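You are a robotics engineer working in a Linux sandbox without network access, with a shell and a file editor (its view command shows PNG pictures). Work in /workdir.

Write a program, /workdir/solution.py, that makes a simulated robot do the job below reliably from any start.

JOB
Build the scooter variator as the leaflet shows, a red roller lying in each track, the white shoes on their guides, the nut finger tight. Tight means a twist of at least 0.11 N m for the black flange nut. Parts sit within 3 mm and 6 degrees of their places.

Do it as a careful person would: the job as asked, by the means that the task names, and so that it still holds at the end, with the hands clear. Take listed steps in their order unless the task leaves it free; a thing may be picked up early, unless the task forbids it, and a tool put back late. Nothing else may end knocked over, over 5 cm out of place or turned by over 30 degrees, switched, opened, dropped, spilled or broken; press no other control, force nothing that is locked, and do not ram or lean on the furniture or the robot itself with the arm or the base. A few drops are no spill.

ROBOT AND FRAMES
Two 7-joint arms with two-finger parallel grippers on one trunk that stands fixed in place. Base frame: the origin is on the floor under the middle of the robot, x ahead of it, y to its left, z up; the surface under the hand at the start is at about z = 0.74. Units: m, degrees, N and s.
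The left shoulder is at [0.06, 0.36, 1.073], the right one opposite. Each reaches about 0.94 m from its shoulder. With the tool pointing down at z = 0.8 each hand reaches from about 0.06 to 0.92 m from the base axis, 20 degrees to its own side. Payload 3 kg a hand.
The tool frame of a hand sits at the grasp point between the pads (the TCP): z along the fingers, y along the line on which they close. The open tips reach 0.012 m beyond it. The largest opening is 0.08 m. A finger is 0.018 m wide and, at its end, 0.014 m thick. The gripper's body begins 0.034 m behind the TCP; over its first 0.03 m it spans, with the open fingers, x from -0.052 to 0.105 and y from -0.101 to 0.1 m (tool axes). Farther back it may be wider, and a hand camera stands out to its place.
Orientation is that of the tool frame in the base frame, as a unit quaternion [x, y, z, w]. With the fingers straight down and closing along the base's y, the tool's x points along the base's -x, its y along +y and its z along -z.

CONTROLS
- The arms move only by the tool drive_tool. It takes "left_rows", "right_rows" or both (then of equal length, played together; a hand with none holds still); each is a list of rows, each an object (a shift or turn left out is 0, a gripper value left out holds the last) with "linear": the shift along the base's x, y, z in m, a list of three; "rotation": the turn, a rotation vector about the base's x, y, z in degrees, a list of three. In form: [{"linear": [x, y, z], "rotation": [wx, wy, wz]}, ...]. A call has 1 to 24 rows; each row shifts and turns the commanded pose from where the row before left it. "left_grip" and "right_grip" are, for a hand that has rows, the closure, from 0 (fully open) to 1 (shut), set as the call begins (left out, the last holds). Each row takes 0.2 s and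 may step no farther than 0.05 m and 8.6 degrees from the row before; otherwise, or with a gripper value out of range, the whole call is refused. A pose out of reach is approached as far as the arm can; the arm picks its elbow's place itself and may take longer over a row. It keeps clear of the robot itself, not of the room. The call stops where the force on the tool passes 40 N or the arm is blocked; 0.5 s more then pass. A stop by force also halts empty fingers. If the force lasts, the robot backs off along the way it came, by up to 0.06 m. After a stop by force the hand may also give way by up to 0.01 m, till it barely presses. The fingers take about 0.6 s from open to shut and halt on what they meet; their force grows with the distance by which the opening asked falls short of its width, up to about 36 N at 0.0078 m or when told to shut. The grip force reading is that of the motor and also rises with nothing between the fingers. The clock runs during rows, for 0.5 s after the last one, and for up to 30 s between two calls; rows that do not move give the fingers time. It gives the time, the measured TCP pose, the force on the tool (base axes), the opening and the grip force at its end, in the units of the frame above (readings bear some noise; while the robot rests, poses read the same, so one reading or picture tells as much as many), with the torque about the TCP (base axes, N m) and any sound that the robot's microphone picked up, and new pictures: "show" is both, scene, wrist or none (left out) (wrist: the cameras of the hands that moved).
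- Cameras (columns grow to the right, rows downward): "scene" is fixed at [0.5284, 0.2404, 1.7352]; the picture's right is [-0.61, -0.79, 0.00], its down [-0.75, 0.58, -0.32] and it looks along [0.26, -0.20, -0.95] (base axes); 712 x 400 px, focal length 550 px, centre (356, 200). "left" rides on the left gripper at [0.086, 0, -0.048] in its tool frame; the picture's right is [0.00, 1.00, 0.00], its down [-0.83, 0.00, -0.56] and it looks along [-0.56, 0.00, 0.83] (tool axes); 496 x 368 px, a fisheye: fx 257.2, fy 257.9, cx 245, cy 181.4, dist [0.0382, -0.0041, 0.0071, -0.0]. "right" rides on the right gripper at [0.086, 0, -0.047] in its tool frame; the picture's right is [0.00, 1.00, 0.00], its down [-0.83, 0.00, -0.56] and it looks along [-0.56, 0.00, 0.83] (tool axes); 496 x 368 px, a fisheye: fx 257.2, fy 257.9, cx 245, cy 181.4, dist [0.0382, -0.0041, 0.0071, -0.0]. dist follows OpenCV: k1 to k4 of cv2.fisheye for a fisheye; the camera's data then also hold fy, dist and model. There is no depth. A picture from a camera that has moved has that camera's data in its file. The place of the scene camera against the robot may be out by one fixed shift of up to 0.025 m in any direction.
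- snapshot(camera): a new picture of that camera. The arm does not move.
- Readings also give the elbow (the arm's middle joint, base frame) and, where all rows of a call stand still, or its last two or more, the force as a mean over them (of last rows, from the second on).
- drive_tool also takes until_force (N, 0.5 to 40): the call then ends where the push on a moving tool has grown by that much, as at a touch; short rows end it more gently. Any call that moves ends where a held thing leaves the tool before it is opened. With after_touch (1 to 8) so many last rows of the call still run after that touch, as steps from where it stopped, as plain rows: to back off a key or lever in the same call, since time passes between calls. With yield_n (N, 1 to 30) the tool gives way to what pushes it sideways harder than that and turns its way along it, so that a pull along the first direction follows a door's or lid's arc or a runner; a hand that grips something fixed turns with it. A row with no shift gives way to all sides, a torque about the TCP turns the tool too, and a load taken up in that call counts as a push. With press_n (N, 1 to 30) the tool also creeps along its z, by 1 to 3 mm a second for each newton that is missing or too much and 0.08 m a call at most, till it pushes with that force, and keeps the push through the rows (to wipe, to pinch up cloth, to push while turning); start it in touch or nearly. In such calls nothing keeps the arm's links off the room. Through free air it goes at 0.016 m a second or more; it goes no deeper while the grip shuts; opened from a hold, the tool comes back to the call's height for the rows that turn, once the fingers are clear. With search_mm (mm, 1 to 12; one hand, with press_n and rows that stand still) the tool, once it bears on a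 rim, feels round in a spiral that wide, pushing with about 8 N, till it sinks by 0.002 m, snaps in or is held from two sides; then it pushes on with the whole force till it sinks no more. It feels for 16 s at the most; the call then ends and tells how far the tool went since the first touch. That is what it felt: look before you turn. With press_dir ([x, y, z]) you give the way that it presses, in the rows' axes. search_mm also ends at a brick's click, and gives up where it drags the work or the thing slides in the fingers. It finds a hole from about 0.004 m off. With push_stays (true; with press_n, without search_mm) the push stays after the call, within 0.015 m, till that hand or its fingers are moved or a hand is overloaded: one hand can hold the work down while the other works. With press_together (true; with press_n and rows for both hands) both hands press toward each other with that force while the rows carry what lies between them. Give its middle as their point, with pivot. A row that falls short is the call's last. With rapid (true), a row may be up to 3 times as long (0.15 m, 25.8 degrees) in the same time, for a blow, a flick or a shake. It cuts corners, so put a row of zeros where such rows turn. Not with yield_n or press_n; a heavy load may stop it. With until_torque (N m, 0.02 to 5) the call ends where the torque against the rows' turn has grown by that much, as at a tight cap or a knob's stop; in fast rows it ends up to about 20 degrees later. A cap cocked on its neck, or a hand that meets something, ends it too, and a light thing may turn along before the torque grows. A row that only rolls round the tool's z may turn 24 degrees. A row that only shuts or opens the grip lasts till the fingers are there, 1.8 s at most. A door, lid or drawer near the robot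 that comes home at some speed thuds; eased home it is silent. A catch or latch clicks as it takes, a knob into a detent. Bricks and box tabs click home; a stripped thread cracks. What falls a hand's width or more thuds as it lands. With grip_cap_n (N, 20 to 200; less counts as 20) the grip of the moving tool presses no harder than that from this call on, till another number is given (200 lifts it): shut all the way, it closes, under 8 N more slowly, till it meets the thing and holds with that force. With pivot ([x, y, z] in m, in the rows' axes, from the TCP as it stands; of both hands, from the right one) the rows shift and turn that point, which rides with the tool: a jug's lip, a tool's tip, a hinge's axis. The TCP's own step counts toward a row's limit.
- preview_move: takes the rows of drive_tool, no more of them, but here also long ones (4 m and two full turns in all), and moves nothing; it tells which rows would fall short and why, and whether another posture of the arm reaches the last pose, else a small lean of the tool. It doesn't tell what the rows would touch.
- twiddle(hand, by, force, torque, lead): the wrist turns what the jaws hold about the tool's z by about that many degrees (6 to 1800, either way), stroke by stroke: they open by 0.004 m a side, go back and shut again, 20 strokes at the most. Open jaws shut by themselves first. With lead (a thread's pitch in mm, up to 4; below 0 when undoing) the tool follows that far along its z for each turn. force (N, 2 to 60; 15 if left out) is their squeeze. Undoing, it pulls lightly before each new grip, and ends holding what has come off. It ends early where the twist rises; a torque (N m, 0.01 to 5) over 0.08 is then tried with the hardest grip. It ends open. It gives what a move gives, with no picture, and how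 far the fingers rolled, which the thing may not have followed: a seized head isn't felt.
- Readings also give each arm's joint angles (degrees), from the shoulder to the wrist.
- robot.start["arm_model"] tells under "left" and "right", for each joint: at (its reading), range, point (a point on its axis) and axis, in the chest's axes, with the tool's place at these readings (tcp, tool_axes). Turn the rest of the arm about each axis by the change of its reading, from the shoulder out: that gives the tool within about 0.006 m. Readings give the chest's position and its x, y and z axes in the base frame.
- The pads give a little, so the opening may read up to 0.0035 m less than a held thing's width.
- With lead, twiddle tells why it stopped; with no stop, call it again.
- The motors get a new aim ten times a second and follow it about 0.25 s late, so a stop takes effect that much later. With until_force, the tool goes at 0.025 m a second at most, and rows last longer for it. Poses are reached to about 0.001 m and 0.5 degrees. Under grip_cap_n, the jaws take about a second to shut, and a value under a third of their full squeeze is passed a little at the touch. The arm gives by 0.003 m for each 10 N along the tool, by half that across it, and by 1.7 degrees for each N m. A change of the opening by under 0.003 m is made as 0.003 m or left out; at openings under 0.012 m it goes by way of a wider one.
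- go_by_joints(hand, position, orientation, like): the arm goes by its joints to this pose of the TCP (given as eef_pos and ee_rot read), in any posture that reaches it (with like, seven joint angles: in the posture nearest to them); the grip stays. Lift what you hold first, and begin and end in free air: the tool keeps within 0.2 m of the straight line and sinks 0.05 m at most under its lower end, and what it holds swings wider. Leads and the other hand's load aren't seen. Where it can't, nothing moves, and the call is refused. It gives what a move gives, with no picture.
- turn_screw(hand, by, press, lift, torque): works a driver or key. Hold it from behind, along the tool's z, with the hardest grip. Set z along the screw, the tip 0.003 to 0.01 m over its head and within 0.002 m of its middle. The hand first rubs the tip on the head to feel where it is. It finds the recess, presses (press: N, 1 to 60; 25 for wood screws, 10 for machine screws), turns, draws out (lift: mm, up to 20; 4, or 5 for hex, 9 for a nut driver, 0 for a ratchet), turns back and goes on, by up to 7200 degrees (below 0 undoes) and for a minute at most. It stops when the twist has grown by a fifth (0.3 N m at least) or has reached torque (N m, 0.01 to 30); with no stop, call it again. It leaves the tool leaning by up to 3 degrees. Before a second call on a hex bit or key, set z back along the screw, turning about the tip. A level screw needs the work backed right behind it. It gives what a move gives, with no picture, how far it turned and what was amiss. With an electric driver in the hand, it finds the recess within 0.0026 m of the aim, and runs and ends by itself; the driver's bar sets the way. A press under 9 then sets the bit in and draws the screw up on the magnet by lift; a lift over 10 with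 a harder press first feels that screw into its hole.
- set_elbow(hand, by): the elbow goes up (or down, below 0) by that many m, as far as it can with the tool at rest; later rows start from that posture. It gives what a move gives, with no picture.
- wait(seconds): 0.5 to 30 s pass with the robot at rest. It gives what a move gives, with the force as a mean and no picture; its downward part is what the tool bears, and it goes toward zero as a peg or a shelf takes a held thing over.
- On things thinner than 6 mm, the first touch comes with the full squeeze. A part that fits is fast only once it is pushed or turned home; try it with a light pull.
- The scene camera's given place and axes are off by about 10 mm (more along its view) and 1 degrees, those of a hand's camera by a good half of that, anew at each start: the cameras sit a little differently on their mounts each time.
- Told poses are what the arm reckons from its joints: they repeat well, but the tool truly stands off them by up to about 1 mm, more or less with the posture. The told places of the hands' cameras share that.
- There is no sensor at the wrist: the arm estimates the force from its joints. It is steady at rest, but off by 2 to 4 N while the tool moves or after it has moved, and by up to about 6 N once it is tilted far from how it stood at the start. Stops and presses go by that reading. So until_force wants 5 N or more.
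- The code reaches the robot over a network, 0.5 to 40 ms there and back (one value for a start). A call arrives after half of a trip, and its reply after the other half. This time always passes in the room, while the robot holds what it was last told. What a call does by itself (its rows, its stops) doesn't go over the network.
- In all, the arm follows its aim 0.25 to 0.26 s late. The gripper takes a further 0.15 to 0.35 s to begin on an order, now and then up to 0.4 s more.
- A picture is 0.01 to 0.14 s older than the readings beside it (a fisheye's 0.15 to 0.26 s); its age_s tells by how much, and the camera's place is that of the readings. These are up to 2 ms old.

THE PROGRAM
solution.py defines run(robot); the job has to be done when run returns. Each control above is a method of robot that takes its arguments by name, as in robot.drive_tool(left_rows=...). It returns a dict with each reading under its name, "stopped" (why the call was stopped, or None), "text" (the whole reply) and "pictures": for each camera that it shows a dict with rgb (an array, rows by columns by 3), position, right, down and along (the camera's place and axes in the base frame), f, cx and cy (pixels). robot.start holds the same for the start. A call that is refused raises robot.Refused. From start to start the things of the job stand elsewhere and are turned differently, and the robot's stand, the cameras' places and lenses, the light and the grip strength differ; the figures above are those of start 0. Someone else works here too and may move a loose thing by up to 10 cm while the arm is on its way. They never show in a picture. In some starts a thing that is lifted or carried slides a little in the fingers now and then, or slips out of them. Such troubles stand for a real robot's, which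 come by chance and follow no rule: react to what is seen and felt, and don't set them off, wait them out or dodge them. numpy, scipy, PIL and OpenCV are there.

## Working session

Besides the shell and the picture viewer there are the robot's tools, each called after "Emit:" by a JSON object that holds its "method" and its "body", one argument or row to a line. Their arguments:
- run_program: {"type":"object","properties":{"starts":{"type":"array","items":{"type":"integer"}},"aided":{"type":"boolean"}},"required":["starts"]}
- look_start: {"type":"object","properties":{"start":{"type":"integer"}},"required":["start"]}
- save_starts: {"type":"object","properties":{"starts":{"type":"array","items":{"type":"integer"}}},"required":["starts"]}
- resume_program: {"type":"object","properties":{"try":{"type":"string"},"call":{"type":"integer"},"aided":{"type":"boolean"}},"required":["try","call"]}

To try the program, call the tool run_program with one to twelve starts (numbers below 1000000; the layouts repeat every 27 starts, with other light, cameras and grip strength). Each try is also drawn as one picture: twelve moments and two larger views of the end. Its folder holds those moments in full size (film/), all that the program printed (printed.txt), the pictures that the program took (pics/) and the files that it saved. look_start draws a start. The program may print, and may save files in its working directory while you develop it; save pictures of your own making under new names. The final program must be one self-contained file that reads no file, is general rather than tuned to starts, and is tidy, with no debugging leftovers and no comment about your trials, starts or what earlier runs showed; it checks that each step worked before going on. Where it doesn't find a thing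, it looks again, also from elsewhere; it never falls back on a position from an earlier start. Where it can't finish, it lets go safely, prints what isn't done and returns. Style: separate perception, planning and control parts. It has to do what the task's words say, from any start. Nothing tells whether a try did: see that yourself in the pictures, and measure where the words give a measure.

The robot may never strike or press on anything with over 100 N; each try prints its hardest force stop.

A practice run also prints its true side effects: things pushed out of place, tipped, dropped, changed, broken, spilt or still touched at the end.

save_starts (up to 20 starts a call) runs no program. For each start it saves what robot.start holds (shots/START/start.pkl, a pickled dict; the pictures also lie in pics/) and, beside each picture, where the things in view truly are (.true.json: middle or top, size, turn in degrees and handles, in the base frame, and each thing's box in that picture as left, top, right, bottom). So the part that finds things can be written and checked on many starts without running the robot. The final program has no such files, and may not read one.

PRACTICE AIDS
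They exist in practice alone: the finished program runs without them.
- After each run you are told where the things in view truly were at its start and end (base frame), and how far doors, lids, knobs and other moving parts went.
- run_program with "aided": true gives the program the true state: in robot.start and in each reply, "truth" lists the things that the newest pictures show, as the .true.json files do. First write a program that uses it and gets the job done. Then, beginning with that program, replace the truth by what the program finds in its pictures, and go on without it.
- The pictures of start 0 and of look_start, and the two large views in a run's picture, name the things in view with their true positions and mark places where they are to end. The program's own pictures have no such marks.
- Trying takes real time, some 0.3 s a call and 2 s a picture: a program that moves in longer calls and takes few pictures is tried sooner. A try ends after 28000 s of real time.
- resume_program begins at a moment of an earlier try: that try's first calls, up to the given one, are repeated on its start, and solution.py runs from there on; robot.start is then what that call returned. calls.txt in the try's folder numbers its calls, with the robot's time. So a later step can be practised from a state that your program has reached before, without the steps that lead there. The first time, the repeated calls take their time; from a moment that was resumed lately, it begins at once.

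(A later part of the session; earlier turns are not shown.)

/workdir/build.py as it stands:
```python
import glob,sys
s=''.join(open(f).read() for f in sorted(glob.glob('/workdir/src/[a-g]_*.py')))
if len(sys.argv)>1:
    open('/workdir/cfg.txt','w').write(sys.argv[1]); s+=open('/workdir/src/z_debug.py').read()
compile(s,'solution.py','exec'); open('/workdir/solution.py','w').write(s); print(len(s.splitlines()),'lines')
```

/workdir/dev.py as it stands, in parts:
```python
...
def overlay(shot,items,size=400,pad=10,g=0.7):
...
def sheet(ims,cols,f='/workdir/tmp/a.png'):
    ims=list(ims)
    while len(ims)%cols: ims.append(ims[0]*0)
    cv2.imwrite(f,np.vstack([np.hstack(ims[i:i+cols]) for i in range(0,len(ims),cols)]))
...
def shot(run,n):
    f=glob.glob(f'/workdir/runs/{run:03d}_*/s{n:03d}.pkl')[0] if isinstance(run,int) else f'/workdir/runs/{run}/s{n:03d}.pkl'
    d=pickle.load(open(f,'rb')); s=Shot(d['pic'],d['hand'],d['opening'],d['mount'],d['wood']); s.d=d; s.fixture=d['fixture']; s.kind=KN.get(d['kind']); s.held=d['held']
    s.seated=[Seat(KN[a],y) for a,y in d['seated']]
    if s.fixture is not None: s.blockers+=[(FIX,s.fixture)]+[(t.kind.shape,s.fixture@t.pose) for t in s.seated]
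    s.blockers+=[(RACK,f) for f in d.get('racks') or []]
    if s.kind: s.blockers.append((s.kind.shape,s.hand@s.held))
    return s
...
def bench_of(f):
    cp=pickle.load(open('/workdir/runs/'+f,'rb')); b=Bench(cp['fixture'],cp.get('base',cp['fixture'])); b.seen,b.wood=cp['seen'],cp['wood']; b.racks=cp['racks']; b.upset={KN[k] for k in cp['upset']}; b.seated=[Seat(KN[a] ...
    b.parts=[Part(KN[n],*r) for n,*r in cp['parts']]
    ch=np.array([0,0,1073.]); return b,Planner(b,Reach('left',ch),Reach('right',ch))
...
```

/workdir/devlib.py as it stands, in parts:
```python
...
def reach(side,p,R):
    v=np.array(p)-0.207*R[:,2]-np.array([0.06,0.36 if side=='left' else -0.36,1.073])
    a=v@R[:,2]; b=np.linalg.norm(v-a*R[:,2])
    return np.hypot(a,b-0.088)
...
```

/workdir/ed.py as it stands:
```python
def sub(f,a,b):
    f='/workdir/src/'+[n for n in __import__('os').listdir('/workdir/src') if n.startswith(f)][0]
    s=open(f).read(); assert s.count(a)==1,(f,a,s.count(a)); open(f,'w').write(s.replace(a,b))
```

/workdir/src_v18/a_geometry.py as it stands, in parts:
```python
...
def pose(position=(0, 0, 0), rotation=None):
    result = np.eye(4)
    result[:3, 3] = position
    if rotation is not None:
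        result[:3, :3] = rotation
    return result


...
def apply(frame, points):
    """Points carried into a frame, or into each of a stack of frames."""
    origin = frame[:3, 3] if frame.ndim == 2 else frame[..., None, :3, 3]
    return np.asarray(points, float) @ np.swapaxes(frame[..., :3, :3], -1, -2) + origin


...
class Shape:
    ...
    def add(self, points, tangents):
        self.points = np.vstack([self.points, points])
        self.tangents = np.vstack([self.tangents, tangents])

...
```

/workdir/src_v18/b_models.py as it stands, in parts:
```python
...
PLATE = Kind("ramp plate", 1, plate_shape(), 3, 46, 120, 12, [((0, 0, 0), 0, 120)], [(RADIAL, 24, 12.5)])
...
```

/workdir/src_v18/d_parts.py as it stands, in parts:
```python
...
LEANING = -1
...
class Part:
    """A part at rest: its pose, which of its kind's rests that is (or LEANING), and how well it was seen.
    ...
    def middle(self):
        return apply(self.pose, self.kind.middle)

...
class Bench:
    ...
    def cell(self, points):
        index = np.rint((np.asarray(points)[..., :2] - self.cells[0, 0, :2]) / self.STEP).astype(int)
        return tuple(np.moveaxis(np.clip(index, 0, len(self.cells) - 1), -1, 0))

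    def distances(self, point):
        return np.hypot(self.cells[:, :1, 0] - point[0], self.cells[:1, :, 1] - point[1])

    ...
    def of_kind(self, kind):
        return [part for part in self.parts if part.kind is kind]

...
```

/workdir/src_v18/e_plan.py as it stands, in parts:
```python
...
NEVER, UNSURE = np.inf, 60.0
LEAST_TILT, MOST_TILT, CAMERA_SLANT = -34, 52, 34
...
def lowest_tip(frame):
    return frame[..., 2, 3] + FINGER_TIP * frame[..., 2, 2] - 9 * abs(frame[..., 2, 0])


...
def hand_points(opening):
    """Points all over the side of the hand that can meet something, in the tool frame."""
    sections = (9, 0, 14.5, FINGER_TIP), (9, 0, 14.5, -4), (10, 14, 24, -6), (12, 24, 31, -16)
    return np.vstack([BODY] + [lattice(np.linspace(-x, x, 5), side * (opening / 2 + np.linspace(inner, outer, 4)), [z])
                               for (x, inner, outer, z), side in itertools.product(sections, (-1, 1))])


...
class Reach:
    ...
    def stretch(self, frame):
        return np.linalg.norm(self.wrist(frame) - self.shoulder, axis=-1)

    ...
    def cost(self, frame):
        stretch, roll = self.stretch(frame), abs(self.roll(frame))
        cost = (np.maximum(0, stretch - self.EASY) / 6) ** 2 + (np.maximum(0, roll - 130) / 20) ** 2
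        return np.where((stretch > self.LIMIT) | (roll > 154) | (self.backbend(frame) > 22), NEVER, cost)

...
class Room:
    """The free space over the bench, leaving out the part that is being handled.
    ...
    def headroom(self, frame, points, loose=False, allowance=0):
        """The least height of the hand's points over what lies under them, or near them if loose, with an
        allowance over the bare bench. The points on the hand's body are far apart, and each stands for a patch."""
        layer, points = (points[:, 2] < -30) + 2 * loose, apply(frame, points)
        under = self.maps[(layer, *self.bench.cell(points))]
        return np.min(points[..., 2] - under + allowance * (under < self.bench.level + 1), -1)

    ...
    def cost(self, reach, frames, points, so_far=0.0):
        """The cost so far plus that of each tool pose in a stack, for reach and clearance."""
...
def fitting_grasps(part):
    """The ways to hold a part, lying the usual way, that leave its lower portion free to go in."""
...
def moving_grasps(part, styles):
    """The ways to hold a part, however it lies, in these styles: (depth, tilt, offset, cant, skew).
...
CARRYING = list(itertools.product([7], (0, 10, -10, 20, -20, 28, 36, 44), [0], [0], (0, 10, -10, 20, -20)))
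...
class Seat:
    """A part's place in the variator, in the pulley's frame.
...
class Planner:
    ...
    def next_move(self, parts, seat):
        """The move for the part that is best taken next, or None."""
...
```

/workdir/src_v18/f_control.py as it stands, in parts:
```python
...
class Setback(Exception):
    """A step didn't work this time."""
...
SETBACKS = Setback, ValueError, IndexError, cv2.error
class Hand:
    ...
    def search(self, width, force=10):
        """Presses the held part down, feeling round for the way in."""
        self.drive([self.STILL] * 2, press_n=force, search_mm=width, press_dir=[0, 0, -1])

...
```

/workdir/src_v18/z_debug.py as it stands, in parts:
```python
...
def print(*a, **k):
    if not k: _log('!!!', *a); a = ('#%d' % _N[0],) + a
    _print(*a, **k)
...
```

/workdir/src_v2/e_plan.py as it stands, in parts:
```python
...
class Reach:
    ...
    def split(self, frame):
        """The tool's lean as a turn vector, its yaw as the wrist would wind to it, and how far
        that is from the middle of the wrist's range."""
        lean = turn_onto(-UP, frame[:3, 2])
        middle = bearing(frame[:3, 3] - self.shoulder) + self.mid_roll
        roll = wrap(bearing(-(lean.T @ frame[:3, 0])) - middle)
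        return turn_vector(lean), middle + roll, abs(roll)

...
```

View /workdir/runs/082_start176/film.png

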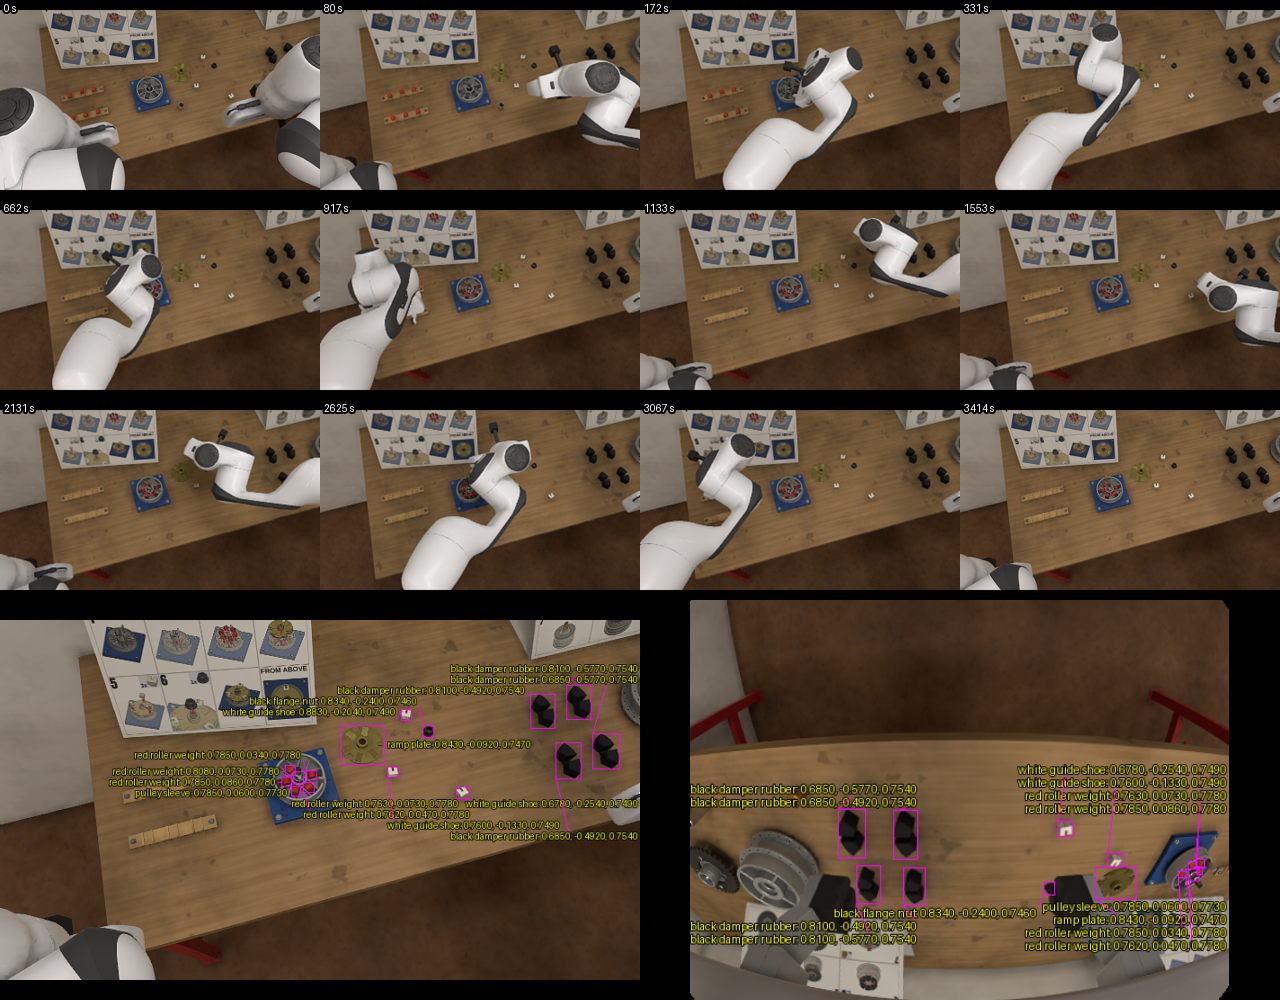

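```bash
cd /workdir; python - <<'E'
from dev import *
ims=[np.ascontiguousarray(shot('082_start176',n).rgb[:,:,::-1]) for n in (77,79,81,83)]
sheet(ims,2)
E
python - <<'E'
# where slipped rollers came to rest, relative to the hand's place at the slip
import glob,re
for lf in sorted(glob.glob('/workdir/runs/0[4-8]*/log.txt')):
    L=open(lf).read().split('\n')
    if any('*** DROP' in l for l in L): continue
    for i,l in enumerate(L):
        if 'roller slipped' in l:
            m=re.search(r'\| (\S+) (\S+) (\S+) F',L[i-1]); k=next((x for x in L[i:i+40] if x.startswith('known')),'')
            ps=[p for p in re.findall(r'rol(-?\d?)\((-?\d+),(-?\d+),(\d+)\)',k) if not (abs(int(p[3])-757)<2 and int(p[2])>270)]
            print(lf[14:-8],m and [round(float(v)) for v in m.groups()],ps)
E
```

```text
058_start109 [805, 102, 847] [('1', '807', '175', '747')]
061_start119 [802, 48, 839] []
061_start119 [651, 36, 775] [('1', '686', '9', '747')]
061_start119 [649, 10, 779] [('1', '664', '27', '747')]
063_start139 [779, 149, 818] [('1', '790', '151', '747')]
075_start41 [795, 273, 778] [('', '811', '290', '750')]
075_start49 [802, 209, 764] [('1', '827', '279', '747')]
079_start69 [808, 302, 767] [('', '788', '332', '749')]
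079_start72 [772, 118, 838] [('1', '769', '144', '748')]
079_start75 [795, 274, 777] [('', '805', '294', '749')]
081_start164 [796, 265, 778] [('', '803', '310', '750')]
081_start164 [793, 226, 784] [('', '797', '272', '750')]
081_start164 [805, 154, 805] [('', '813', '164', '750')]
082_start176 [803, 231, 764] []
082_start185 [769, 98, 839] [('1', '790', '158', '747')]
082_start185 [776, 123, 836] [('1', '790', '158', '747'), ('', '771', '123', '759')]
```

View /workdir/tmp/a.png

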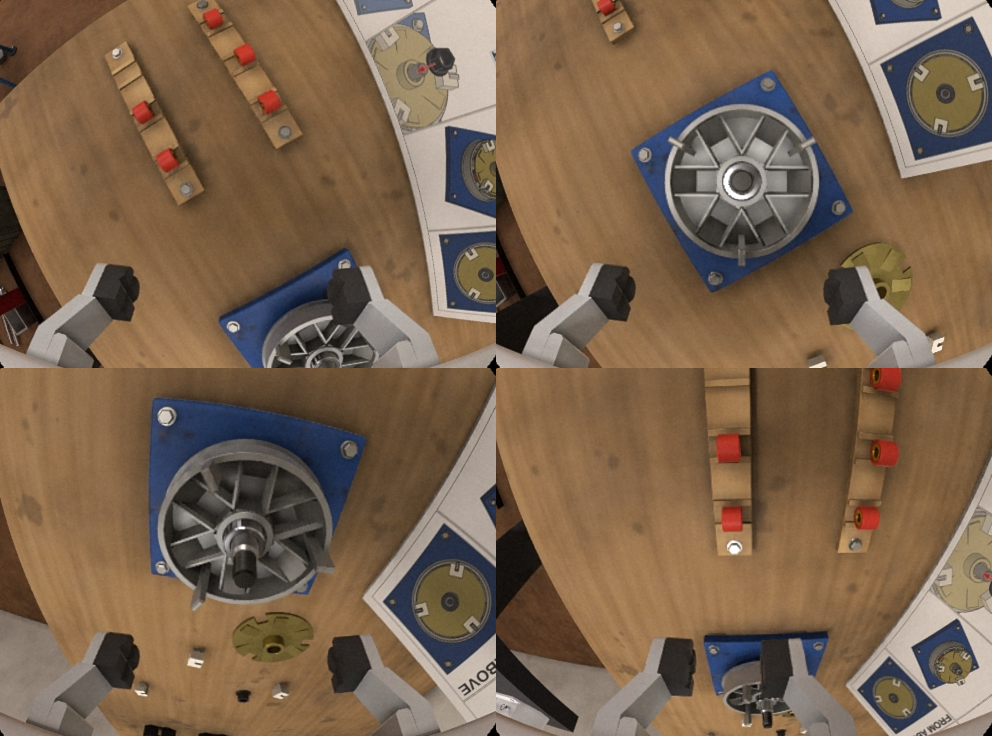

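```bash
cd /workdir; python - <<'E'
import glob,re
import numpy as np
seen=set()
for lf in sorted(glob.glob('/workdir/runs/0[3-8]*/log.txt')):
    L=open(lf).read().split('\n')
    last=None; pk=None
    for i,l in enumerate(L):
        if l.startswith('pick'): pk=l
        m0=re.search(r'the (.*) slipped',l)
        if m0 and not any('*** DROP' in x for x in L[max(0,i-6):i]) and m0.group(1)!='roller':
            m=re.search(r'(#\d+) (\w) (\d+).*\| (\S+) (\S+) (\S+) F.*row (\d+)',L[i-1]); 
            if not m: continue
            at=np.array([float(v) for v in m.groups()[3:6]]); name=m0.group(1)[:3]
            k=next((x for x in L[i:i+40] if x.startswith('known')),'')
            ps=[(r,np.array([int(a),int(b),int(c)])) for r,a,b,c in re.findall(name+r'(-?\d?)\((-?\d+),(-?\d+),(\d+)\)',k)]
            p=min(ps,key=lambda p:np.linalg.norm(p[1]-at),default=None)
            key=(lf.split('_')[-1],name,tuple((at/15).round()))
            if key in seen: continue
            seen.add(key); print(lf[14:-8],name,m.group(2),'row',m.group(7),at.round(),p and (p[0],p[1],round(np.linalg.norm((p[1]-at)[:2]))),re.search(r'tilt \S+',pk).group(0) if pk else '')
E
cat > t72.py <<'E'
from dev import *
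b,P=bench_of('082_start184/cp215.pkl')
part=b.of_kind(PLATE)[0]; print(part.middle,part.rest,part.score,part.pose[:3,2],[(p.kind.name,p.middle) for p in b.parts])
room=Room(b,part); gs=moving_grasps(part,CARRYING); fr=np.array([g.pose for g in gs]); print(len(gs))
c=P.helper.cost(fr); print((c<NEVER).sum(),P.helper.stretch(fr).min())
print(sorted(round(float(room.headroom(g.pose,hand_points(g.opening))),1) for g,k in zip(gs,c) if k<NEVER)[-5:])
ims=[overlay(shot('082_start184',n),[(PLATE.shape,part.pose)],400,25) for n in sorted(int(f[-7:-4]) for f in glob.glob('runs/082_start184/s2[012]?.pkl')) if n>204][:6]
sheet(ims,3)
E
python t72.py
```

```text
033_start34 sho l row 11 [753. -37. 807.] ('4', array([750, -44, 749]), 7) tilt 12
040_start58 sho l row 16 [765.  -0. 841.] ('-1', array([718, -77, 753]), 90) tilt 12
044_start66 nut l row 20 [733. -21. 812.] ('1', array([725, -33, 747]), 14) tilt 0
048_start84 sho l row 13 [715. -22. 804.] ('-1', array([707, -41, 754]), 20) tilt 6
058_start113 sho l row 24 [701. -73. 775.] ('4', array([696, -55, 749]), 19) tilt 0
059_start115 ram l row 7 [669. -20. 796.] ('', array([655, -29, 743]), 16) tilt 0
059_start121 sho l row 19 [737. -10. 829.] ('5', array([743, -69, 749]), 60) tilt 0
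063_start136 ram r row 24 [626. -17. 767.] ('', array([653, -30, 743]), 30) tilt 44
063_start139 sho l row 8 [711. -59. 794.] ('', array([698, -74, 750]), 20) tilt 12
075_start49 sle l row 13 [745. -10. 853.] ('1', array([741, -59, 752]), 50) tilt 0
077_start49 ram r row 13 [ 746. -127.  795.] ('', array([ 781, -136,  743]), 36) tilt 40
079_start69 nut l row 19 [726. -23. 806.] ('1', array([719, -36, 747]), 15) tilt 0
079_start74 nut l row 11 [733. -23. 821.] ('1', array([727, -33, 748]), 12) tilt 0
079_start75 sle l row 12 [745. -20. 850.] ('1', array([794, -49, 752]), 57) tilt -6
079_start75 sho l row 9 [724.  -7. 804.] ('', array([717, -30, 750]), 24) tilt 0
080_start72 sho l row 24 [696. -80. 784.] ('', array([695, -85, 751]), 6) tilt 0
081_start171 nut l row 11 [712. -50. 771.] ('1', array([696, -73, 747]), 28) tilt 0
082_start180 sho l row 23 [695. -80. 784.] ('', array([692, -83, 750]), 4) tilt 0
082_start184 ram r row 9 [ 805. -129.  794.] ('-1', array([ 847, -122,  748]), 43) tilt 40
[ 847.49 -122.24  747.86] -1 0.5776242017745972 [0.21 0.1  0.97] [('shoe', array([ 760.24, -108.01,  750.4 ])), ('nut', array([ 709.24, -247.21,  746.39])), ('shoe', array([ 761.88, -228.  ,  750.39])), ('ramp plate', array([ 847.49, -122.24,  747.86]))]
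252
0 728.0631112814534
[]
```

View /workdir/tmp/a.png

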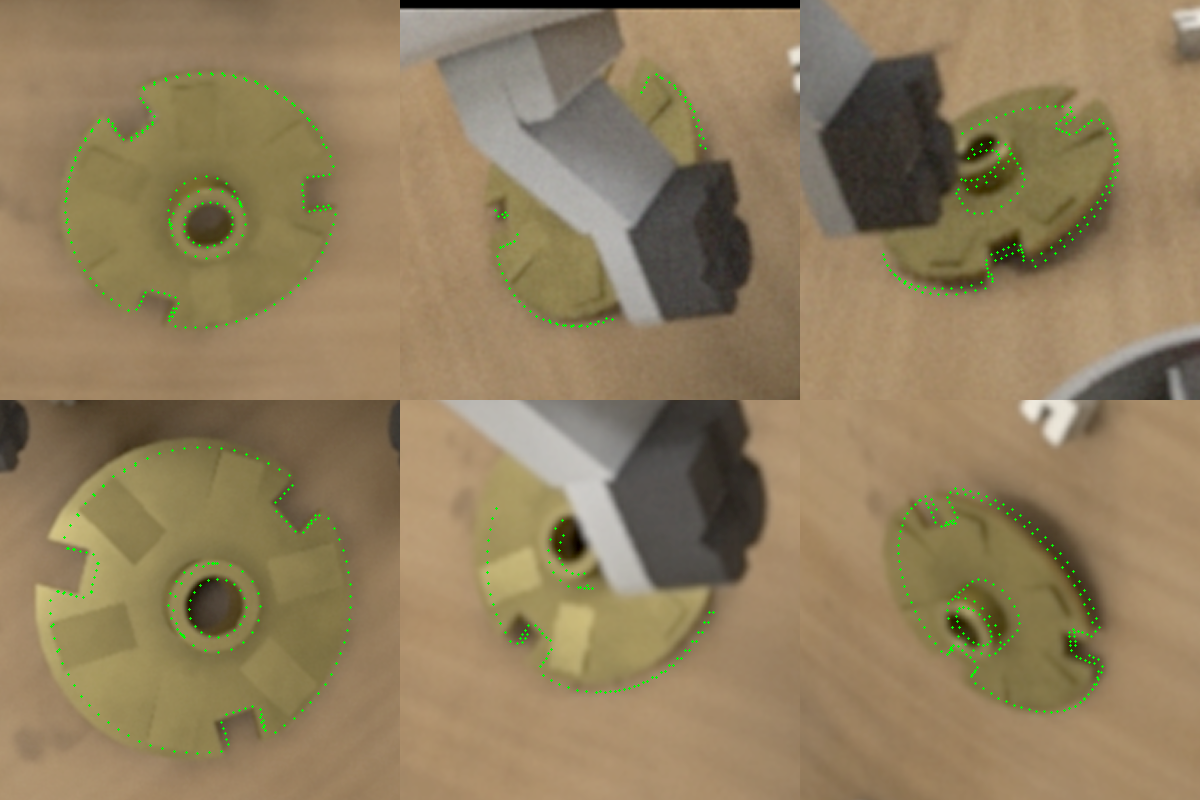

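```bash
cd /workdir; cat > e1.py <<'E'
from ed import sub
sub('e','''        found = fitting_grasps(Part(PLATE, np.eye(4)))
        for grasp''','''        found = moving_grasps(Part(PLATE, np.eye(4)), styles)
        for grasp''')
sub('e','''CRAMPED = list(itertools.product((7, 3, 1, -1, -4), (0, 16, -16, 32, -32), (0, 6, -6), (0, 12, -12, 26, -26, 40, -40),
                                 (0, 16, -16)))
OUTLYING = list(itertools.product((7, 4, 1), (LEAST_TILT, 36, 40, 44, 48, MOST_TILT), (0, 5, -5), [0], (0, 12, -12)))
''','''OUTLYING = list(itertools.product([7], (LEAST_TILT, -28, 32, 40, 48, MOST_TILT), [0], [0], (0, 12, -12)))
CRAMPED = [*itertools.product((7, 3, 1, -1, -4), (0, 16, -16, 32, -32), (0, 6, -6), (0, 12, -12, 26, -26, 40, -40),
                              (0, 16, -16)),
           *itertools.product((7, 4), (36, 40, 44, 48, MOST_TILT), (0, 4, -4), [0], (0, 12, -12))]
''')
sub('e','moving_grasps(part, CRAMPED + OUTLYING), 3)','moving_grasps(part, CRAMPED), 3)')
sub('e','''    def headroom(self, frame, points, loose=False, allowance=0):
        """The least height of the hand's points over what lies under them, or near them if loose, with an
        allowance over the bare bench. The points on the hand's body are far apart, and each stands for a patch."""
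        layer, points = (points[:, 2] < -30) + 2 * loose, apply(frame, points)
        under = self.maps[(layer, *self.bench.cell(points))]
        return np.min(points[..., 2] - under + allowance * (under < self.bench.level + 1), -1)
''','''    def headroom(self, frame, points, loose=False):
        """The least height of the hand's points over what lies under them, or near them if loose.
        The points on the hand's body are far apart, and each stands for a patch."""
        layer, points = (points[:, 2] < -30) + 2 * loose, apply(frame, points)
        return np.min(points[..., 2] - self.maps[(layer, *self.bench.cell(points))], -1)
''')
sub('e','np.vstack([points, load]), True, 7), 1)','np.vstack([points, load]), True), 1)')
sub('d','''        """Notes that a part has been lifted off."""
        self.parts.remove(part)
        self.wood |= self.under(part) & (self.cells[..., 0] < part.middle[0] + part.kind.radius)
''','''        """Notes that a part has been lifted off. If it leant, something may lie where it was."""
        self.parts.remove(part)
        self.wood |= self.under(part) & (self.cells[..., 0] < part.middle[0] + part.kind.radius)
        if part.rest == LEANING:
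            self.wood &= self.distances(part.middle) > part.kind.radius
''')
sub('f','''# A picture in which''','''class DeadEnd(Exception):
    """There is no point in trying again."""


# A picture in which''')
sub('g','raise TimeoutError("the job','raise DeadEnd("the job')
sub('g','except (*SETBACKS, TimeoutError) as','except (*SETBACKS, DeadEnd) as')
sub('g','''            raise Setback(f"no {seat.kind.name} is to be seen within reach")''','''            self.searches_left -= 1
            raise (Setback if self.searches_left else DeadEnd)(f"no {seat.kind.name} is to be seen within reach")''')
sub('g','''        self.posts, self.reference = [], []
''','''        self.posts, self.reference = [], []
        self.searches_left = self.SEARCHES
''')
sub('g','ATTEMPTS, PATIENCE = 10, 3600','ATTEMPTS, SEARCHES, PATIENCE = 10, 3, 3600')
sub('g','''    """Builds the variator step by step, checking each step before the next."""
''','''    """Builds the variator step by step, checking each step before the next. It gives up after so many
    attempts at a step, searches of the whole bench in vain, or seconds."""
''')
E
python e1.py; cat > t72.py <<'E'
from dev import *
for f in ('082_start184/cp215.pkl','075_start49/cp291.pkl',sorted(glob.glob('runs/082_start184/cp1[89]?.pkl'))[-1][5:],sorted(glob.glob('runs/079_start76/cp[12][890]?.pkl'))[-1][5:]):
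    b,P=bench_of(f); t=time.time(); m=P.next_move(b.of_kind(PLATE),Seat(PLATE))
    print(f,m and (type(m).__name__,m.grasp.tilt,m.grasp.offset,lowest_tip(m.grasp.pose)-b.level,m.reach.stretch(m.grasp.pose),m.landed.middle),time.time()-t)
E
python t72.py; python build.py "{'cp':'runs/082_start184/cp204.pkl'}"
```

```text
082_start184/cp215.pkl ('Ferry', 28, 0, np.float64(10.962616782189798), np.float64(698.4229444093936), array([ 661.19, -127.81,  743.39])) 2.697160482406616
075_start49/cp291.pkl ('Ferry', 40, 0, np.float64(5.471932884547982), np.float64(708.5214851583348), array([ 660.88, -128.33,  743.44])) 2.7448129653930664
082_start184/cp194.pkl ('Ferry', 40, 0, np.float64(5.499840065792682), np.float64(707.7454380145662), array([ 661.19, -127.81,  743.39])) 2.8113338947296143
079_start76/cp298.pkl None 7.939338684082031e-05
2548 lines
```

Emit:
{"method": "resume_program", "body": {
  "try": "082_start184",
  "call": 204
}}

```text
start 184: the program ran to its end; ended at 983 s after 205 calls; force stops 0; side effects: none; picture: runs/083_start184/film.png
truly, at the start (base frame, m): pulley sleeve middle [0.697, -0.036, 0.761], turned -107.0 degrees; ramp plate middle [0.908, -0.127, 0.747], turned -96.0 degrees; red roller weight middle [0.748, 0.398, 0.758], turned -88.0 degrees; red roller weight middle [0.755, 0.33, 0.757], turned -90.0 degrees; red roller weight middle [0.755, 0.28, 0.757], turned -90.0 degrees; red roller weight middle [0.855, 0.38, 0.757], turned -90.0 degrees; red roller weight middle [0.855, 0.33, 0.757], turned -90.0 degrees; red roller weight middle [0.855, 0.28, 0.757], turned -90.0 degrees; white guide shoe middle [0.76, -0.108, 0.749], turned -17.0 degrees; white guide shoe middle [0.825, -0.129, 0.749], turned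 -37.0 degrees; white guide shoe middle [0.761, -0.228, 0.749], turned 10.0 degrees; black flange nut middle [0.709, -0.247, 0.746], turned -130.0 degrees; black damper rubber middle [0.685, -0.492, 0.754], turned -90.0 degrees
truly, at the end (base frame, m): ramp plate middle [0.785, 0.06, 0.801], turned 29.0 degrees; white guide shoe middle [0.825, 0.06, 0.799], turned -1.0 degrees; white guide shoe middle [0.766, 0.095, 0.799], turned 120.0 degrees; white guide shoe middle [0.765, 0.026, 0.799], turned -121.0 degrees; black flange nut middle [0.785, 0.06, 0.815], turned 177.0 degrees; black damper rubber middle [0.685, -0.492, 0.754], turned -90.0 degrees; black damper rubber middle [0.685, -0.577, 0.754], turned -90.0 degrees; black damper rubber middle [0.81, -0.492, 0.754], turned -90.0 degrees; black damper rubber middle [0.81, -0.577, 0.754], turned -90.0 degrees
#408 The variator is built and its nut is tight.
```

```bash
cd /workdir; cp -r src src_v19; python build.py "{}"
```

```text
2548 lines
```

Emit:
{"method": "run_program", "body": {
  "starts": [186,187,188,211,238,189,190,191,192,193,194,195]
}}

```text
start 186: the program ran to its end; ended at 915 s after 374 calls; force stops 0; side effects: none; picture: runs/084_start186/film.png
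truly, at the start (base frame, m): pulley sleeve middle [0.629, -0.018, 0.761], turned -96.0 degrees; ramp plate middle [0.866, -0.118, 0.747], turned -92.0 degrees; red roller weight middle [0.755, 0.38, 0.757], turned -90.0 degrees; red roller weight middle [0.755, 0.33, 0.757], turned -90.0 degrees; red roller weight middle [0.755, 0.28, 0.757], turned -90.0 degrees; red roller weight middle [0.855, 0.38, 0.757], turned -90.0 degrees; red roller weight middle [0.855, 0.33, 0.757], turned -90.0 degrees; red roller weight middle [0.855, 0.28, 0.757], turned -90.0 degrees; white guide shoe middle [0.651, -0.066, 0.749], turned -3.0 degrees; white guide shoe middle [0.674, -0.15, 0.749], turned -39.0 degrees; white guide shoe middle [0.717, -0.154, 0.749], turned 19.0 degrees; black flange nut middle [0.831, -0.249, 0.746], turned -128.0 degrees
truly, at the end (base frame, m): ramp plate middle [0.785, 0.06, 0.801], turned 28.0 degrees; white guide shoe middle [0.825, 0.06, 0.799], turned 0.0 degrees; white guide shoe middle [0.766, 0.095, 0.799], turned 120.0 degrees; white guide shoe middle [0.765, 0.026, 0.799], turned -120.0 degrees; black flange nut middle [0.785, 0.06, 0.815], turned 60.0 degrees; black damper rubber middle [0.685, -0.492, 0.754], turned -90.0 degrees; black damper rubber middle [0.685, -0.577, 0.754], turned -90.0 degrees; black damper rubber middle [0.81, -0.492, 0.754], turned -90.0 degrees; black damper rubber middle [0.81, -0.577, 0.754], turned -90.0 degrees
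#373 The variator is built and its nut is tight.

start 187: the program ran to its end; ended at 898 s after 384 calls; force stops 0; side effects: none; picture: runs/084_start187/film.png
truly, at the start (base frame, m): pulley sleeve middle [0.659, 0.003, 0.761], turned -84.0 degrees; ramp plate middle [0.876, -0.152, 0.747], turned -92.0 degrees; red roller weight middle [0.754, 0.38, 0.757], turned -90.0 degrees; red roller weight middle [0.755, 0.33, 0.757], turned -90.0 degrees; red roller weight middle [0.755, 0.28, 0.757], turned -90.0 degrees; red roller weight middle [0.856, 0.38, 0.757], turned -90.0 degrees; red roller weight middle [0.855, 0.33, 0.757], turned -90.0 degrees; red roller weight middle [0.855, 0.28, 0.757], turned -90.0 degrees; white guide shoe middle [0.68, -0.063, 0.749], turned 11.0 degrees; white guide shoe middle [0.628, -0.215, 0.749], turned 1.0 degrees; white guide shoe middle [0.681, -0.276, 0.749], turned 5.0 degrees; black flange nut middle [0.918, -0.266, 0.746], turned -112.0 degrees
truly, at the end (base frame, m): ramp plate middle [0.785, 0.06, 0.801], turned 29.0 degrees; red roller weight middle [0.762, 0.047, 0.778], turned 30.0 degrees; white guide shoe middle [0.825, 0.06, 0.799], turned -1.0 degrees; white guide shoe middle [0.766, 0.095, 0.799], turned 120.0 degrees; white guide shoe middle [0.765, 0.026, 0.799], turned -121.0 degrees; black flange nut middle [0.785, 0.06, 0.815], turned 1.0 degrees; black damper rubber middle [0.685, -0.492, 0.754], turned -90.0 degrees; black damper rubber middle [0.685, -0.577, 0.754], turned -90.0 degrees; black damper rubber middle [0.81, -0.492, 0.754], turned -90.0 degrees; black damper rubber middle [0.81, -0.577, 0.754], turned -90.0 degrees
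#383 The variator is built and its nut is tight.

start 188: the program ran to its end; ended at 891 s after 396 calls; force stops 0; side effects: none; picture: runs/084_start188/film.png
truly, at the start (base frame, m): pulley sleeve middle [0.701, -0.07, 0.761], turned -57.0 degrees; ramp plate middle [0.84, -0.158, 0.747], turned -97.0 degrees; red roller weight middle [0.762, 0.38, 0.757], turned -90.0 degrees; red roller weight middle [0.755, 0.33, 0.757], turned -90.0 degrees; red roller weight middle [0.755, 0.28, 0.757], turned -90.0 degrees; red roller weight middle [0.855, 0.38, 0.757], turned -90.0 degrees; red roller weight middle [0.86, 0.33, 0.757], turned -90.0 degrees; red roller weight middle [0.855, 0.28, 0.757], turned -90.0 degrees; white guide shoe middle [0.643, -0.118, 0.749], turned 17.0 degrees; white guide shoe middle [0.753, -0.09, 0.749], turned -36.0 degrees; white guide shoe middle [0.823, -0.24, 0.749], turned -21.0 degrees; black flange nut middle [0.834, -0.296, 0.746], turned -106.0 degrees; black damper rubber middle [0.685, -0.492, 0.754], turned -90.0 degrees; black damper rubber middle [0.81, -0.492, 0.754], turned -90.0 degrees
truly, at the end (base frame, m): ramp plate middle [0.785, 0.06, 0.801], turned -90.0 degrees; red roller weight middle [0.762, 0.048, 0.778], turned 30.0 degrees; white guide shoe middle [0.825, 0.06, 0.799], turned -1.0 degrees; white guide shoe middle [0.766, 0.095, 0.799], turned 120.0 degrees; white guide shoe middle [0.765, 0.026, 0.799], turned -120.0 degrees; black flange nut middle [0.785, 0.06, 0.815], turned 60.0 degrees; black damper rubber middle [0.685, -0.492, 0.754], turned -90.0 degrees; black damper rubber middle [0.685, -0.577, 0.754], turned -90.0 degrees; black damper rubber middle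 [0.81, -0.492, 0.754], turned -90.0 degrees; black damper rubber middle [0.81, -0.577, 0.754], turned -90.0 degrees
#395 The variator is built and its nut is tight.

start 211: the program ran to its end; ended at 893 s after 392 calls; force stops 0; side effects: none; picture: runs/084_start211/film.png
truly, at the start (base frame, m): pulley sleeve middle [0.697, -0.036, 0.761], turned -107.0 degrees; ramp plate middle [0.908, -0.127, 0.747], turned -96.0 degrees; red roller weight middle [0.748, 0.398, 0.758], turned -88.0 degrees; red roller weight middle [0.755, 0.33, 0.757], turned -90.0 degrees; red roller weight middle [0.755, 0.28, 0.757], turned -90.0 degrees; red roller weight middle [0.855, 0.38, 0.757], turned -90.0 degrees; red roller weight middle [0.855, 0.33, 0.757], turned -90.0 degrees; red roller weight middle [0.855, 0.28, 0.757], turned -90.0 degrees; white guide shoe middle [0.76, -0.108, 0.749], turned -17.0 degrees; white guide shoe middle [0.825, -0.129, 0.749], turned -37.0 degrees; white guide shoe middle [0.761, -0.228, 0.749], turned 10.0 degrees; black flange nut middle [0.709, -0.247, 0.746], turned -130.0 degrees; black damper rubber middle [0.685, -0.492, 0.754], turned -90.0 degrees
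truly, at the end (base frame, m): ramp plate middle [0.785, 0.06, 0.801], turned 29.0 degrees; white guide shoe middle [0.825, 0.06, 0.799], turned -1.0 degrees; white guide shoe middle [0.766, 0.095, 0.799], turned 120.0 degrees; white guide shoe middle [0.765, 0.026, 0.799], turned -121.0 degrees; black flange nut middle [0.785, 0.06, 0.815], turned -62.0 degrees; black damper rubber middle [0.685, -0.492, 0.754], turned -90.0 degrees; black damper rubber middle [0.685, -0.577, 0.754], turned -90.0 degrees; black damper rubber middle [0.81, -0.492, 0.754], turned -90.0 degrees; black damper rubber middle [0.81, -0.577, 0.754], turned -90.0 degrees
#391 The variator is built and its nut is tight.

start 238: the program ran to its end; ended at 945 s after 387 calls; force stops 0; side effects: none; picture: runs/084_start238/film.png
truly, at the start (base frame, m): pulley sleeve middle [0.697, -0.036, 0.761], turned -107.0 degrees; ramp plate middle [0.908, -0.127, 0.747], turned -96.0 degrees; red roller weight middle [0.748, 0.398, 0.758], turned -88.0 degrees; red roller weight middle [0.755, 0.33, 0.757], turned -90.0 degrees; red roller weight middle [0.755, 0.28, 0.757], turned -90.0 degrees; red roller weight middle [0.855, 0.38, 0.757], turned -90.0 degrees; red roller weight middle [0.855, 0.33, 0.757], turned -90.0 degrees; red roller weight middle [0.855, 0.28, 0.757], turned -90.0 degrees; white guide shoe middle [0.76, -0.108, 0.749], turned -17.0 degrees; white guide shoe middle [0.825, -0.129, 0.749], turned -37.0 degrees; white guide shoe middle [0.761, -0.228, 0.749], turned 10.0 degrees; black flange nut middle [0.709, -0.247, 0.746], turned -130.0 degrees; black damper rubber middle [0.685, -0.492, 0.754], turned -90.0 degrees
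truly, at the end (base frame, m): ramp plate middle [0.785, 0.06, 0.801], turned 29.0 degrees; white guide shoe middle [0.825, 0.06, 0.799], turned 0.0 degrees; white guide shoe middle [0.766, 0.095, 0.799], turned 120.0 degrees; white guide shoe middle [0.765, 0.026, 0.799], turned -120.0 degrees; black flange nut middle [0.785, 0.06, 0.815], turned 178.0 degrees; black damper rubber middle [0.685, -0.492, 0.754], turned -90.0 degrees; black damper rubber middle [0.685, -0.577, 0.754], turned -90.0 degrees; black damper rubber middle [0.81, -0.492, 0.754], turned -90.0 degrees; black damper rubber middle [0.81, -0.577, 0.754], turned -90.0 degrees
#386 The variator is built and its nut is tight.

start 189: the program ran to its end; ended at 1110 s after 449 calls; force stops 0; side effects: none; picture: runs/084_start189/film.png
truly, at the start (base frame, m): pulley sleeve middle [0.665, -0.001, 0.761], turned -65.0 degrees; ramp plate middle [0.869, -0.165, 0.747], turned -63.0 degrees; red roller weight middle [0.755, 0.38, 0.757], turned -90.0 degrees; red roller weight middle [0.755, 0.33, 0.757], turned -90.0 degrees; red roller weight middle [0.755, 0.28, 0.757], turned -90.0 degrees; red roller weight middle [0.855, 0.38, 0.757], turned -90.0 degrees; red roller weight middle [0.848, 0.33, 0.757], turned -90.0 degrees; red roller weight middle [0.855, 0.28, 0.757], turned -90.0 degrees; white guide shoe middle [0.679, -0.193, 0.749], turned -14.0 degrees; white guide shoe middle [0.664, -0.239, 0.749], turned 26.0 degrees; white guide shoe middle [0.741, -0.312, 0.749], turned 25.0 degrees; black flange nut middle [0.91, -0.28, 0.746], turned -77.0 degrees; black damper rubber middle [0.685, -0.492, 0.754], turned -90.0 degrees
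truly, at the end (base frame, m): ramp plate middle [0.785, 0.06, 0.801], turned 148.0 degrees; white guide shoe middle [0.825, 0.06, 0.799], turned 0.0 degrees; white guide shoe middle [0.765, 0.026, 0.799], turned -120.0 degrees; white guide shoe middle [0.765, 0.095, 0.799], turned 120.0 degrees; black flange nut middle [0.785, 0.06, 0.815], turned 64.0 degrees; black damper rubber middle [0.685, -0.492, 0.754], turned -90.0 degrees; black damper rubber middle [0.685, -0.577, 0.754], turned -90.0 degrees; black damper rubber middle [0.81, -0.492, 0.754], turned -90.0 degrees; black damper rubber middle [0.81, -0.577, 0.754], turned -90.0 degrees
#50 Setback: the sleeve slipped out of the fingers.
#348 Setback: the shoe slipped out of the fingers.
#448 The variator is built and its nut is tight.

start 190: the program ran to its end; ended at 949 s after 418 calls; force stops 0; side effects: none; picture: runs/084_start190/film.png
truly, at the start (base frame, m): pulley sleeve middle [0.767, -0.12, 0.761], turned -127.0 degrees; ramp plate middle [0.901, -0.122, 0.747], turned -83.0 degrees; red roller weight middle [0.759, 0.351, 0.757], turned 90.0 degrees; red roller weight middle [0.755, 0.33, 0.757], turned -90.0 degrees; red roller weight middle [0.763, 0.304, 0.757], turned -90.0 degrees; red roller weight middle [0.851, 0.38, 0.757], turned -90.0 degrees; red roller weight middle [0.855, 0.33, 0.757], turned -90.0 degrees; red roller weight middle [0.855, 0.28, 0.757], turned -90.0 degrees; white guide shoe middle [0.691, -0.11, 0.749], turned 5.0 degrees; white guide shoe middle [0.72, -0.23, 0.749], turned 28.0 degrees; white guide shoe middle [0.653, -0.206, 0.749], turned 24.0 degrees; black flange nut middle [0.793, -0.207, 0.746], turned -92.0 degrees
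truly, at the end (base frame, m): ramp plate middle [0.785, 0.06, 0.801], turned 28.0 degrees; white guide shoe middle [0.825, 0.059, 0.799], turned 0.0 degrees; white guide shoe middle [0.766, 0.095, 0.799], turned 120.0 degrees; white guide shoe middle [0.765, 0.026, 0.799], turned -120.0 degrees; black flange nut middle [0.785, 0.06, 0.815], turned -2.0 degrees; black damper rubber middle [0.685, -0.492, 0.754], turned -90.0 degrees; black damper rubber middle [0.685, -0.577, 0.754], turned -90.0 degrees; black damper rubber middle [0.81, -0.492, 0.754], turned -90.0 degrees; black damper rubber middle [0.81, -0.577, 0.754], turned -90.0 degrees
#417 The variator is built and its nut is tight.

start 191: the program ran to its end; ended at 898 s after 397 calls; force stops 0; side effects: none; picture: runs/084_start191/film.png
truly, at the start (base frame, m): pulley sleeve middle [0.683, -0.128, 0.761], turned -104.0 degrees; ramp plate middle [0.828, -0.126, 0.747], turned -90.0 degrees; red roller weight middle [0.755, 0.38, 0.757], turned -90.0 degrees; red roller weight middle [0.755, 0.33, 0.757], turned -90.0 degrees; red roller weight middle [0.754, 0.28, 0.757], turned -90.0 degrees; red roller weight middle [0.855, 0.38, 0.757], turned -90.0 degrees; red roller weight middle [0.857, 0.33, 0.757], turned -90.0 degrees; red roller weight middle [0.857, 0.287, 0.757], turned -87.0 degrees; white guide shoe middle [0.711, -0.201, 0.749], turned 17.0 degrees; white guide shoe middle [0.745, -0.123, 0.749], turned -2.0 degrees; white guide shoe middle [0.769, -0.292, 0.749], turned 3.0 degrees; black flange nut middle [0.712, -0.263, 0.746], turned -102.0 degrees; black damper rubber middle [0.685, -0.492, 0.754], turned -90.0 degrees
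truly, at the end (base frame, m): ramp plate middle [0.785, 0.06, 0.801], turned 29.0 degrees; red roller weight middle [0.762, 0.048, 0.778], turned 30.0 degrees; white guide shoe middle [0.765, 0.026, 0.799], turned -121.0 degrees; white guide shoe middle [0.825, 0.06, 0.799], turned -1.0 degrees; white guide shoe middle [0.765, 0.095, 0.799], turned 120.0 degrees; black flange nut middle [0.785, 0.06, 0.815], turned -122.0 degrees; black damper rubber middle [0.685, -0.492, 0.754], turned -90.0 degrees; black damper rubber middle [0.685, -0.577, 0.754], turned -90.0 degrees; black damper rubber middle [0.81, -0.492, 0.754], turned -90.0 degrees; black damper rubber middle [0.81, -0.577, 0.754], turned -90.0 degrees
#396 The variator is built and its nut is tight.

start 192: the program ran to its end; ended at 1028 s after 418 calls; force stops 0; side effects: none; picture: runs/084_start192/film.png
truly, at the start (base frame, m): pulley sleeve middle [0.68, -0.001, 0.761], turned -67.0 degrees; ramp plate middle [0.831, -0.164, 0.747], turned -87.0 degrees; red roller weight middle [0.755, 0.38, 0.757], turned -90.0 degrees; red roller weight middle [0.755, 0.33, 0.757], turned -90.0 degrees; red roller weight middle [0.755, 0.28, 0.757], turned -90.0 degrees; red roller weight middle [0.854, 0.38, 0.757], turned -90.0 degrees; red roller weight middle [0.855, 0.33, 0.757], turned -90.0 degrees; red roller weight middle [0.855, 0.28, 0.757], turned -90.0 degrees; white guide shoe middle [0.706, -0.107, 0.749], turned -3.0 degrees; white guide shoe middle [0.7, -0.232, 0.749], turned -10.0 degrees; white guide shoe middle [0.656, -0.162, 0.749], turned 1.0 degrees; black flange nut middle [0.916, -0.199, 0.746], turned -82.0 degrees
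truly, at the end (base frame, m): ramp plate middle [0.785, 0.059, 0.801], turned 29.0 degrees; white guide shoe middle [0.766, 0.094, 0.799], turned 120.0 degrees; white guide shoe middle [0.765, 0.026, 0.799], turned -121.0 degrees; white guide shoe middle [0.825, 0.059, 0.799], turned 0.0 degrees; black flange nut middle [0.785, 0.06, 0.815], turned 62.0 degrees; black damper rubber middle [0.685, -0.492, 0.754], turned -90.0 degrees; black damper rubber middle [0.685, -0.577, 0.754], turned -90.0 degrees; black damper rubber middle [0.81, -0.492, 0.754], turned -90.0 degrees; black damper rubber middle [0.81, -0.577, 0.754], turned -90.0 degrees
#307 Setback: the shoe slipped out of the fingers.
#417 The variator is built and its nut is tight.

start 193: the program ran to its end; ended at 1190 s after 472 calls; force stops 0; side effects: none; picture: runs/084_start193/film.png
truly, at the start (base frame, m): pulley sleeve middle [0.616, 0.034, 0.761], turned -83.0 degrees; ramp plate middle [0.869, -0.152, 0.747], turned -75.0 degrees; red roller weight middle [0.755, 0.38, 0.757], turned -90.0 degrees; red roller weight middle [0.755, 0.33, 0.757], turned -90.0 degrees; red roller weight middle [0.755, 0.28, 0.757], turned -90.0 degrees; red roller weight middle [0.855, 0.38, 0.757], turned -90.0 degrees; red roller weight middle [0.855, 0.33, 0.757], turned -90.0 degrees; red roller weight middle [0.856, 0.28, 0.757], turned -90.0 degrees; white guide shoe middle [0.74, -0.063, 0.749], turned 2.0 degrees; white guide shoe middle [0.656, -0.118, 0.749], turned 26.0 degrees; white guide shoe middle [0.625, -0.274, 0.749], turned 10.0 degrees; black flange nut middle [0.762, -0.312, 0.746], turned -68.0 degrees
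truly, at the end (base frame, m): ramp plate middle [0.785, 0.06, 0.801], turned 29.0 degrees; red roller weight middle [0.762, 0.047, 0.778], turned 30.0 degrees; white guide shoe middle [0.766, 0.095, 0.799], turned 120.0 degrees; white guide shoe middle [0.825, 0.059, 0.799], turned 0.0 degrees; white guide shoe middle [0.765, 0.026, 0.799], turned -120.0 degrees; black flange nut middle [0.785, 0.06, 0.815], turned -58.0 degrees; black damper rubber middle [0.685, -0.492, 0.754], turned -90.0 degrees; black damper rubber middle [0.685, -0.577, 0.754], turned -90.0 degrees; black damper rubber middle [0.81, -0.492, 0.754], turned -90.0 degrees; black damper rubber middle [0.81, -0.577, 0.754], turned -90.0 degrees
#303 Setback: the shoe slipped out of the fingers.
#401 Setback: the nut slipped out of the fingers.
#471 The variator is built and its nut is tight.

start 194: the program ran to its end; ended at 1120 s after 472 calls; force stops 0; side effects: none; picture: runs/084_start194/film.png
truly, at the start (base frame, m): pulley sleeve middle [0.693, -0.102, 0.761], turned -64.0 degrees; ramp plate middle [0.854, -0.076, 0.747], turned -82.0 degrees; red roller weight middle [0.755, 0.38, 0.757], turned -90.0 degrees; red roller weight middle [0.755, 0.33, 0.757], turned -90.0 degrees; red roller weight middle [0.755, 0.28, 0.757], turned -90.0 degrees; red roller weight middle [0.855, 0.38, 0.757], turned -90.0 degrees; red roller weight middle [0.855, 0.33, 0.757], turned -90.0 degrees; red roller weight middle [0.855, 0.28, 0.757], turned -90.0 degrees; white guide shoe middle [0.624, -0.149, 0.749], turned -34.0 degrees; white guide shoe middle [0.716, -0.169, 0.749], turned 36.0 degrees; white guide shoe middle [0.781, -0.238, 0.749], turned 27.0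 degrees; black flange nut middle [0.831, -0.276, 0.746], turned -92.0 degrees
truly, at the end (base frame, m): ramp plate middle [0.785, 0.06, 0.801], turned 30.0 degrees; red roller weight middle [0.762, 0.048, 0.778], turned 30.0 degrees; white guide shoe middle [0.825, 0.06, 0.799], turned 0.0 degrees; white guide shoe middle [0.766, 0.095, 0.799], turned 120.0 degrees; white guide shoe middle [0.765, 0.026, 0.799], turned -120.0 degrees; black flange nut middle [0.785, 0.06, 0.815], turned 3.0 degrees; black damper rubber middle [0.685, -0.492, 0.754], turned -90.0 degrees; black damper rubber middle [0.685, -0.577, 0.754], turned -90.0 degrees; black damper rubber middle [0.81, -0.492, 0.754], turned -90.0 degrees; black damper rubber middle [0.81, -0.577, 0.754], turned -90.0 degrees
#349 Setback: the nut slipped out of the fingers.
#387 Setback: the nut slipped out of the fingers.
#471 The variator is built and its nut is tight.

start 195: the program ran to its end; ended at 985 s after 413 calls; force stops 0; side effects: none; picture: runs/084_start195/film.png
truly, at the start (base frame, m): pulley sleeve middle [0.702, -0.082, 0.761], turned -79.0 degrees; ramp plate middle [0.852, -0.157, 0.747], turned -79.0 degrees; red roller weight middle [0.755, 0.38, 0.757], turned -90.0 degrees; red roller weight middle [0.755, 0.33, 0.757], turned -90.0 degrees; red roller weight middle [0.755, 0.28, 0.757], turned -90.0 degrees; red roller weight middle [0.855, 0.38, 0.757], turned -90.0 degrees; red roller weight middle [0.855, 0.33, 0.757], turned -90.0 degrees; red roller weight middle [0.849, 0.28, 0.757], turned -90.0 degrees; white guide shoe middle [0.63, -0.117, 0.749], turned -34.0 degrees; white guide shoe middle [0.794, -0.247, 0.749], turned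 -22.0 degrees; white guide shoe middle [0.707, -0.269, 0.749], turned -17.0 degrees; black flange nut middle [0.878, -0.264, 0.746], turned -64.0 degrees; black damper rubber middle [0.685, -0.492, 0.754], turned -90.0 degrees; black damper rubber middle [0.81, -0.492, 0.754], turned -90.0 degrees
truly, at the end (base frame, m): ramp plate middle [0.785, 0.06, 0.801], turned 29.0 degrees; red roller weight middle [0.762, 0.047, 0.778], turned 30.0 degrees; white guide shoe middle [0.825, 0.06, 0.799], turned 0.0 degrees; white guide shoe middle [0.766, 0.095, 0.799], turned 120.0 degrees; white guide shoe middle [0.765, 0.026, 0.799], turned -120.0 degrees; black flange nut middle [0.785, 0.06, 0.815], turned 61.0 degrees; black damper rubber middle [0.685, -0.492, 0.754], turned -90.0 degrees; black damper rubber middle [0.685, -0.577, 0.754], turned -90.0 degrees; black damper rubber middle [0.81, -0.492, 0.754], turned -90.0 degrees; black damper rubber middle [0.81, -0.577, 0.754], turned -90.0 degrees
#50 Setback: the sleeve slipped out of the fingers.
#412 The variator is built and its nut is tight.
```

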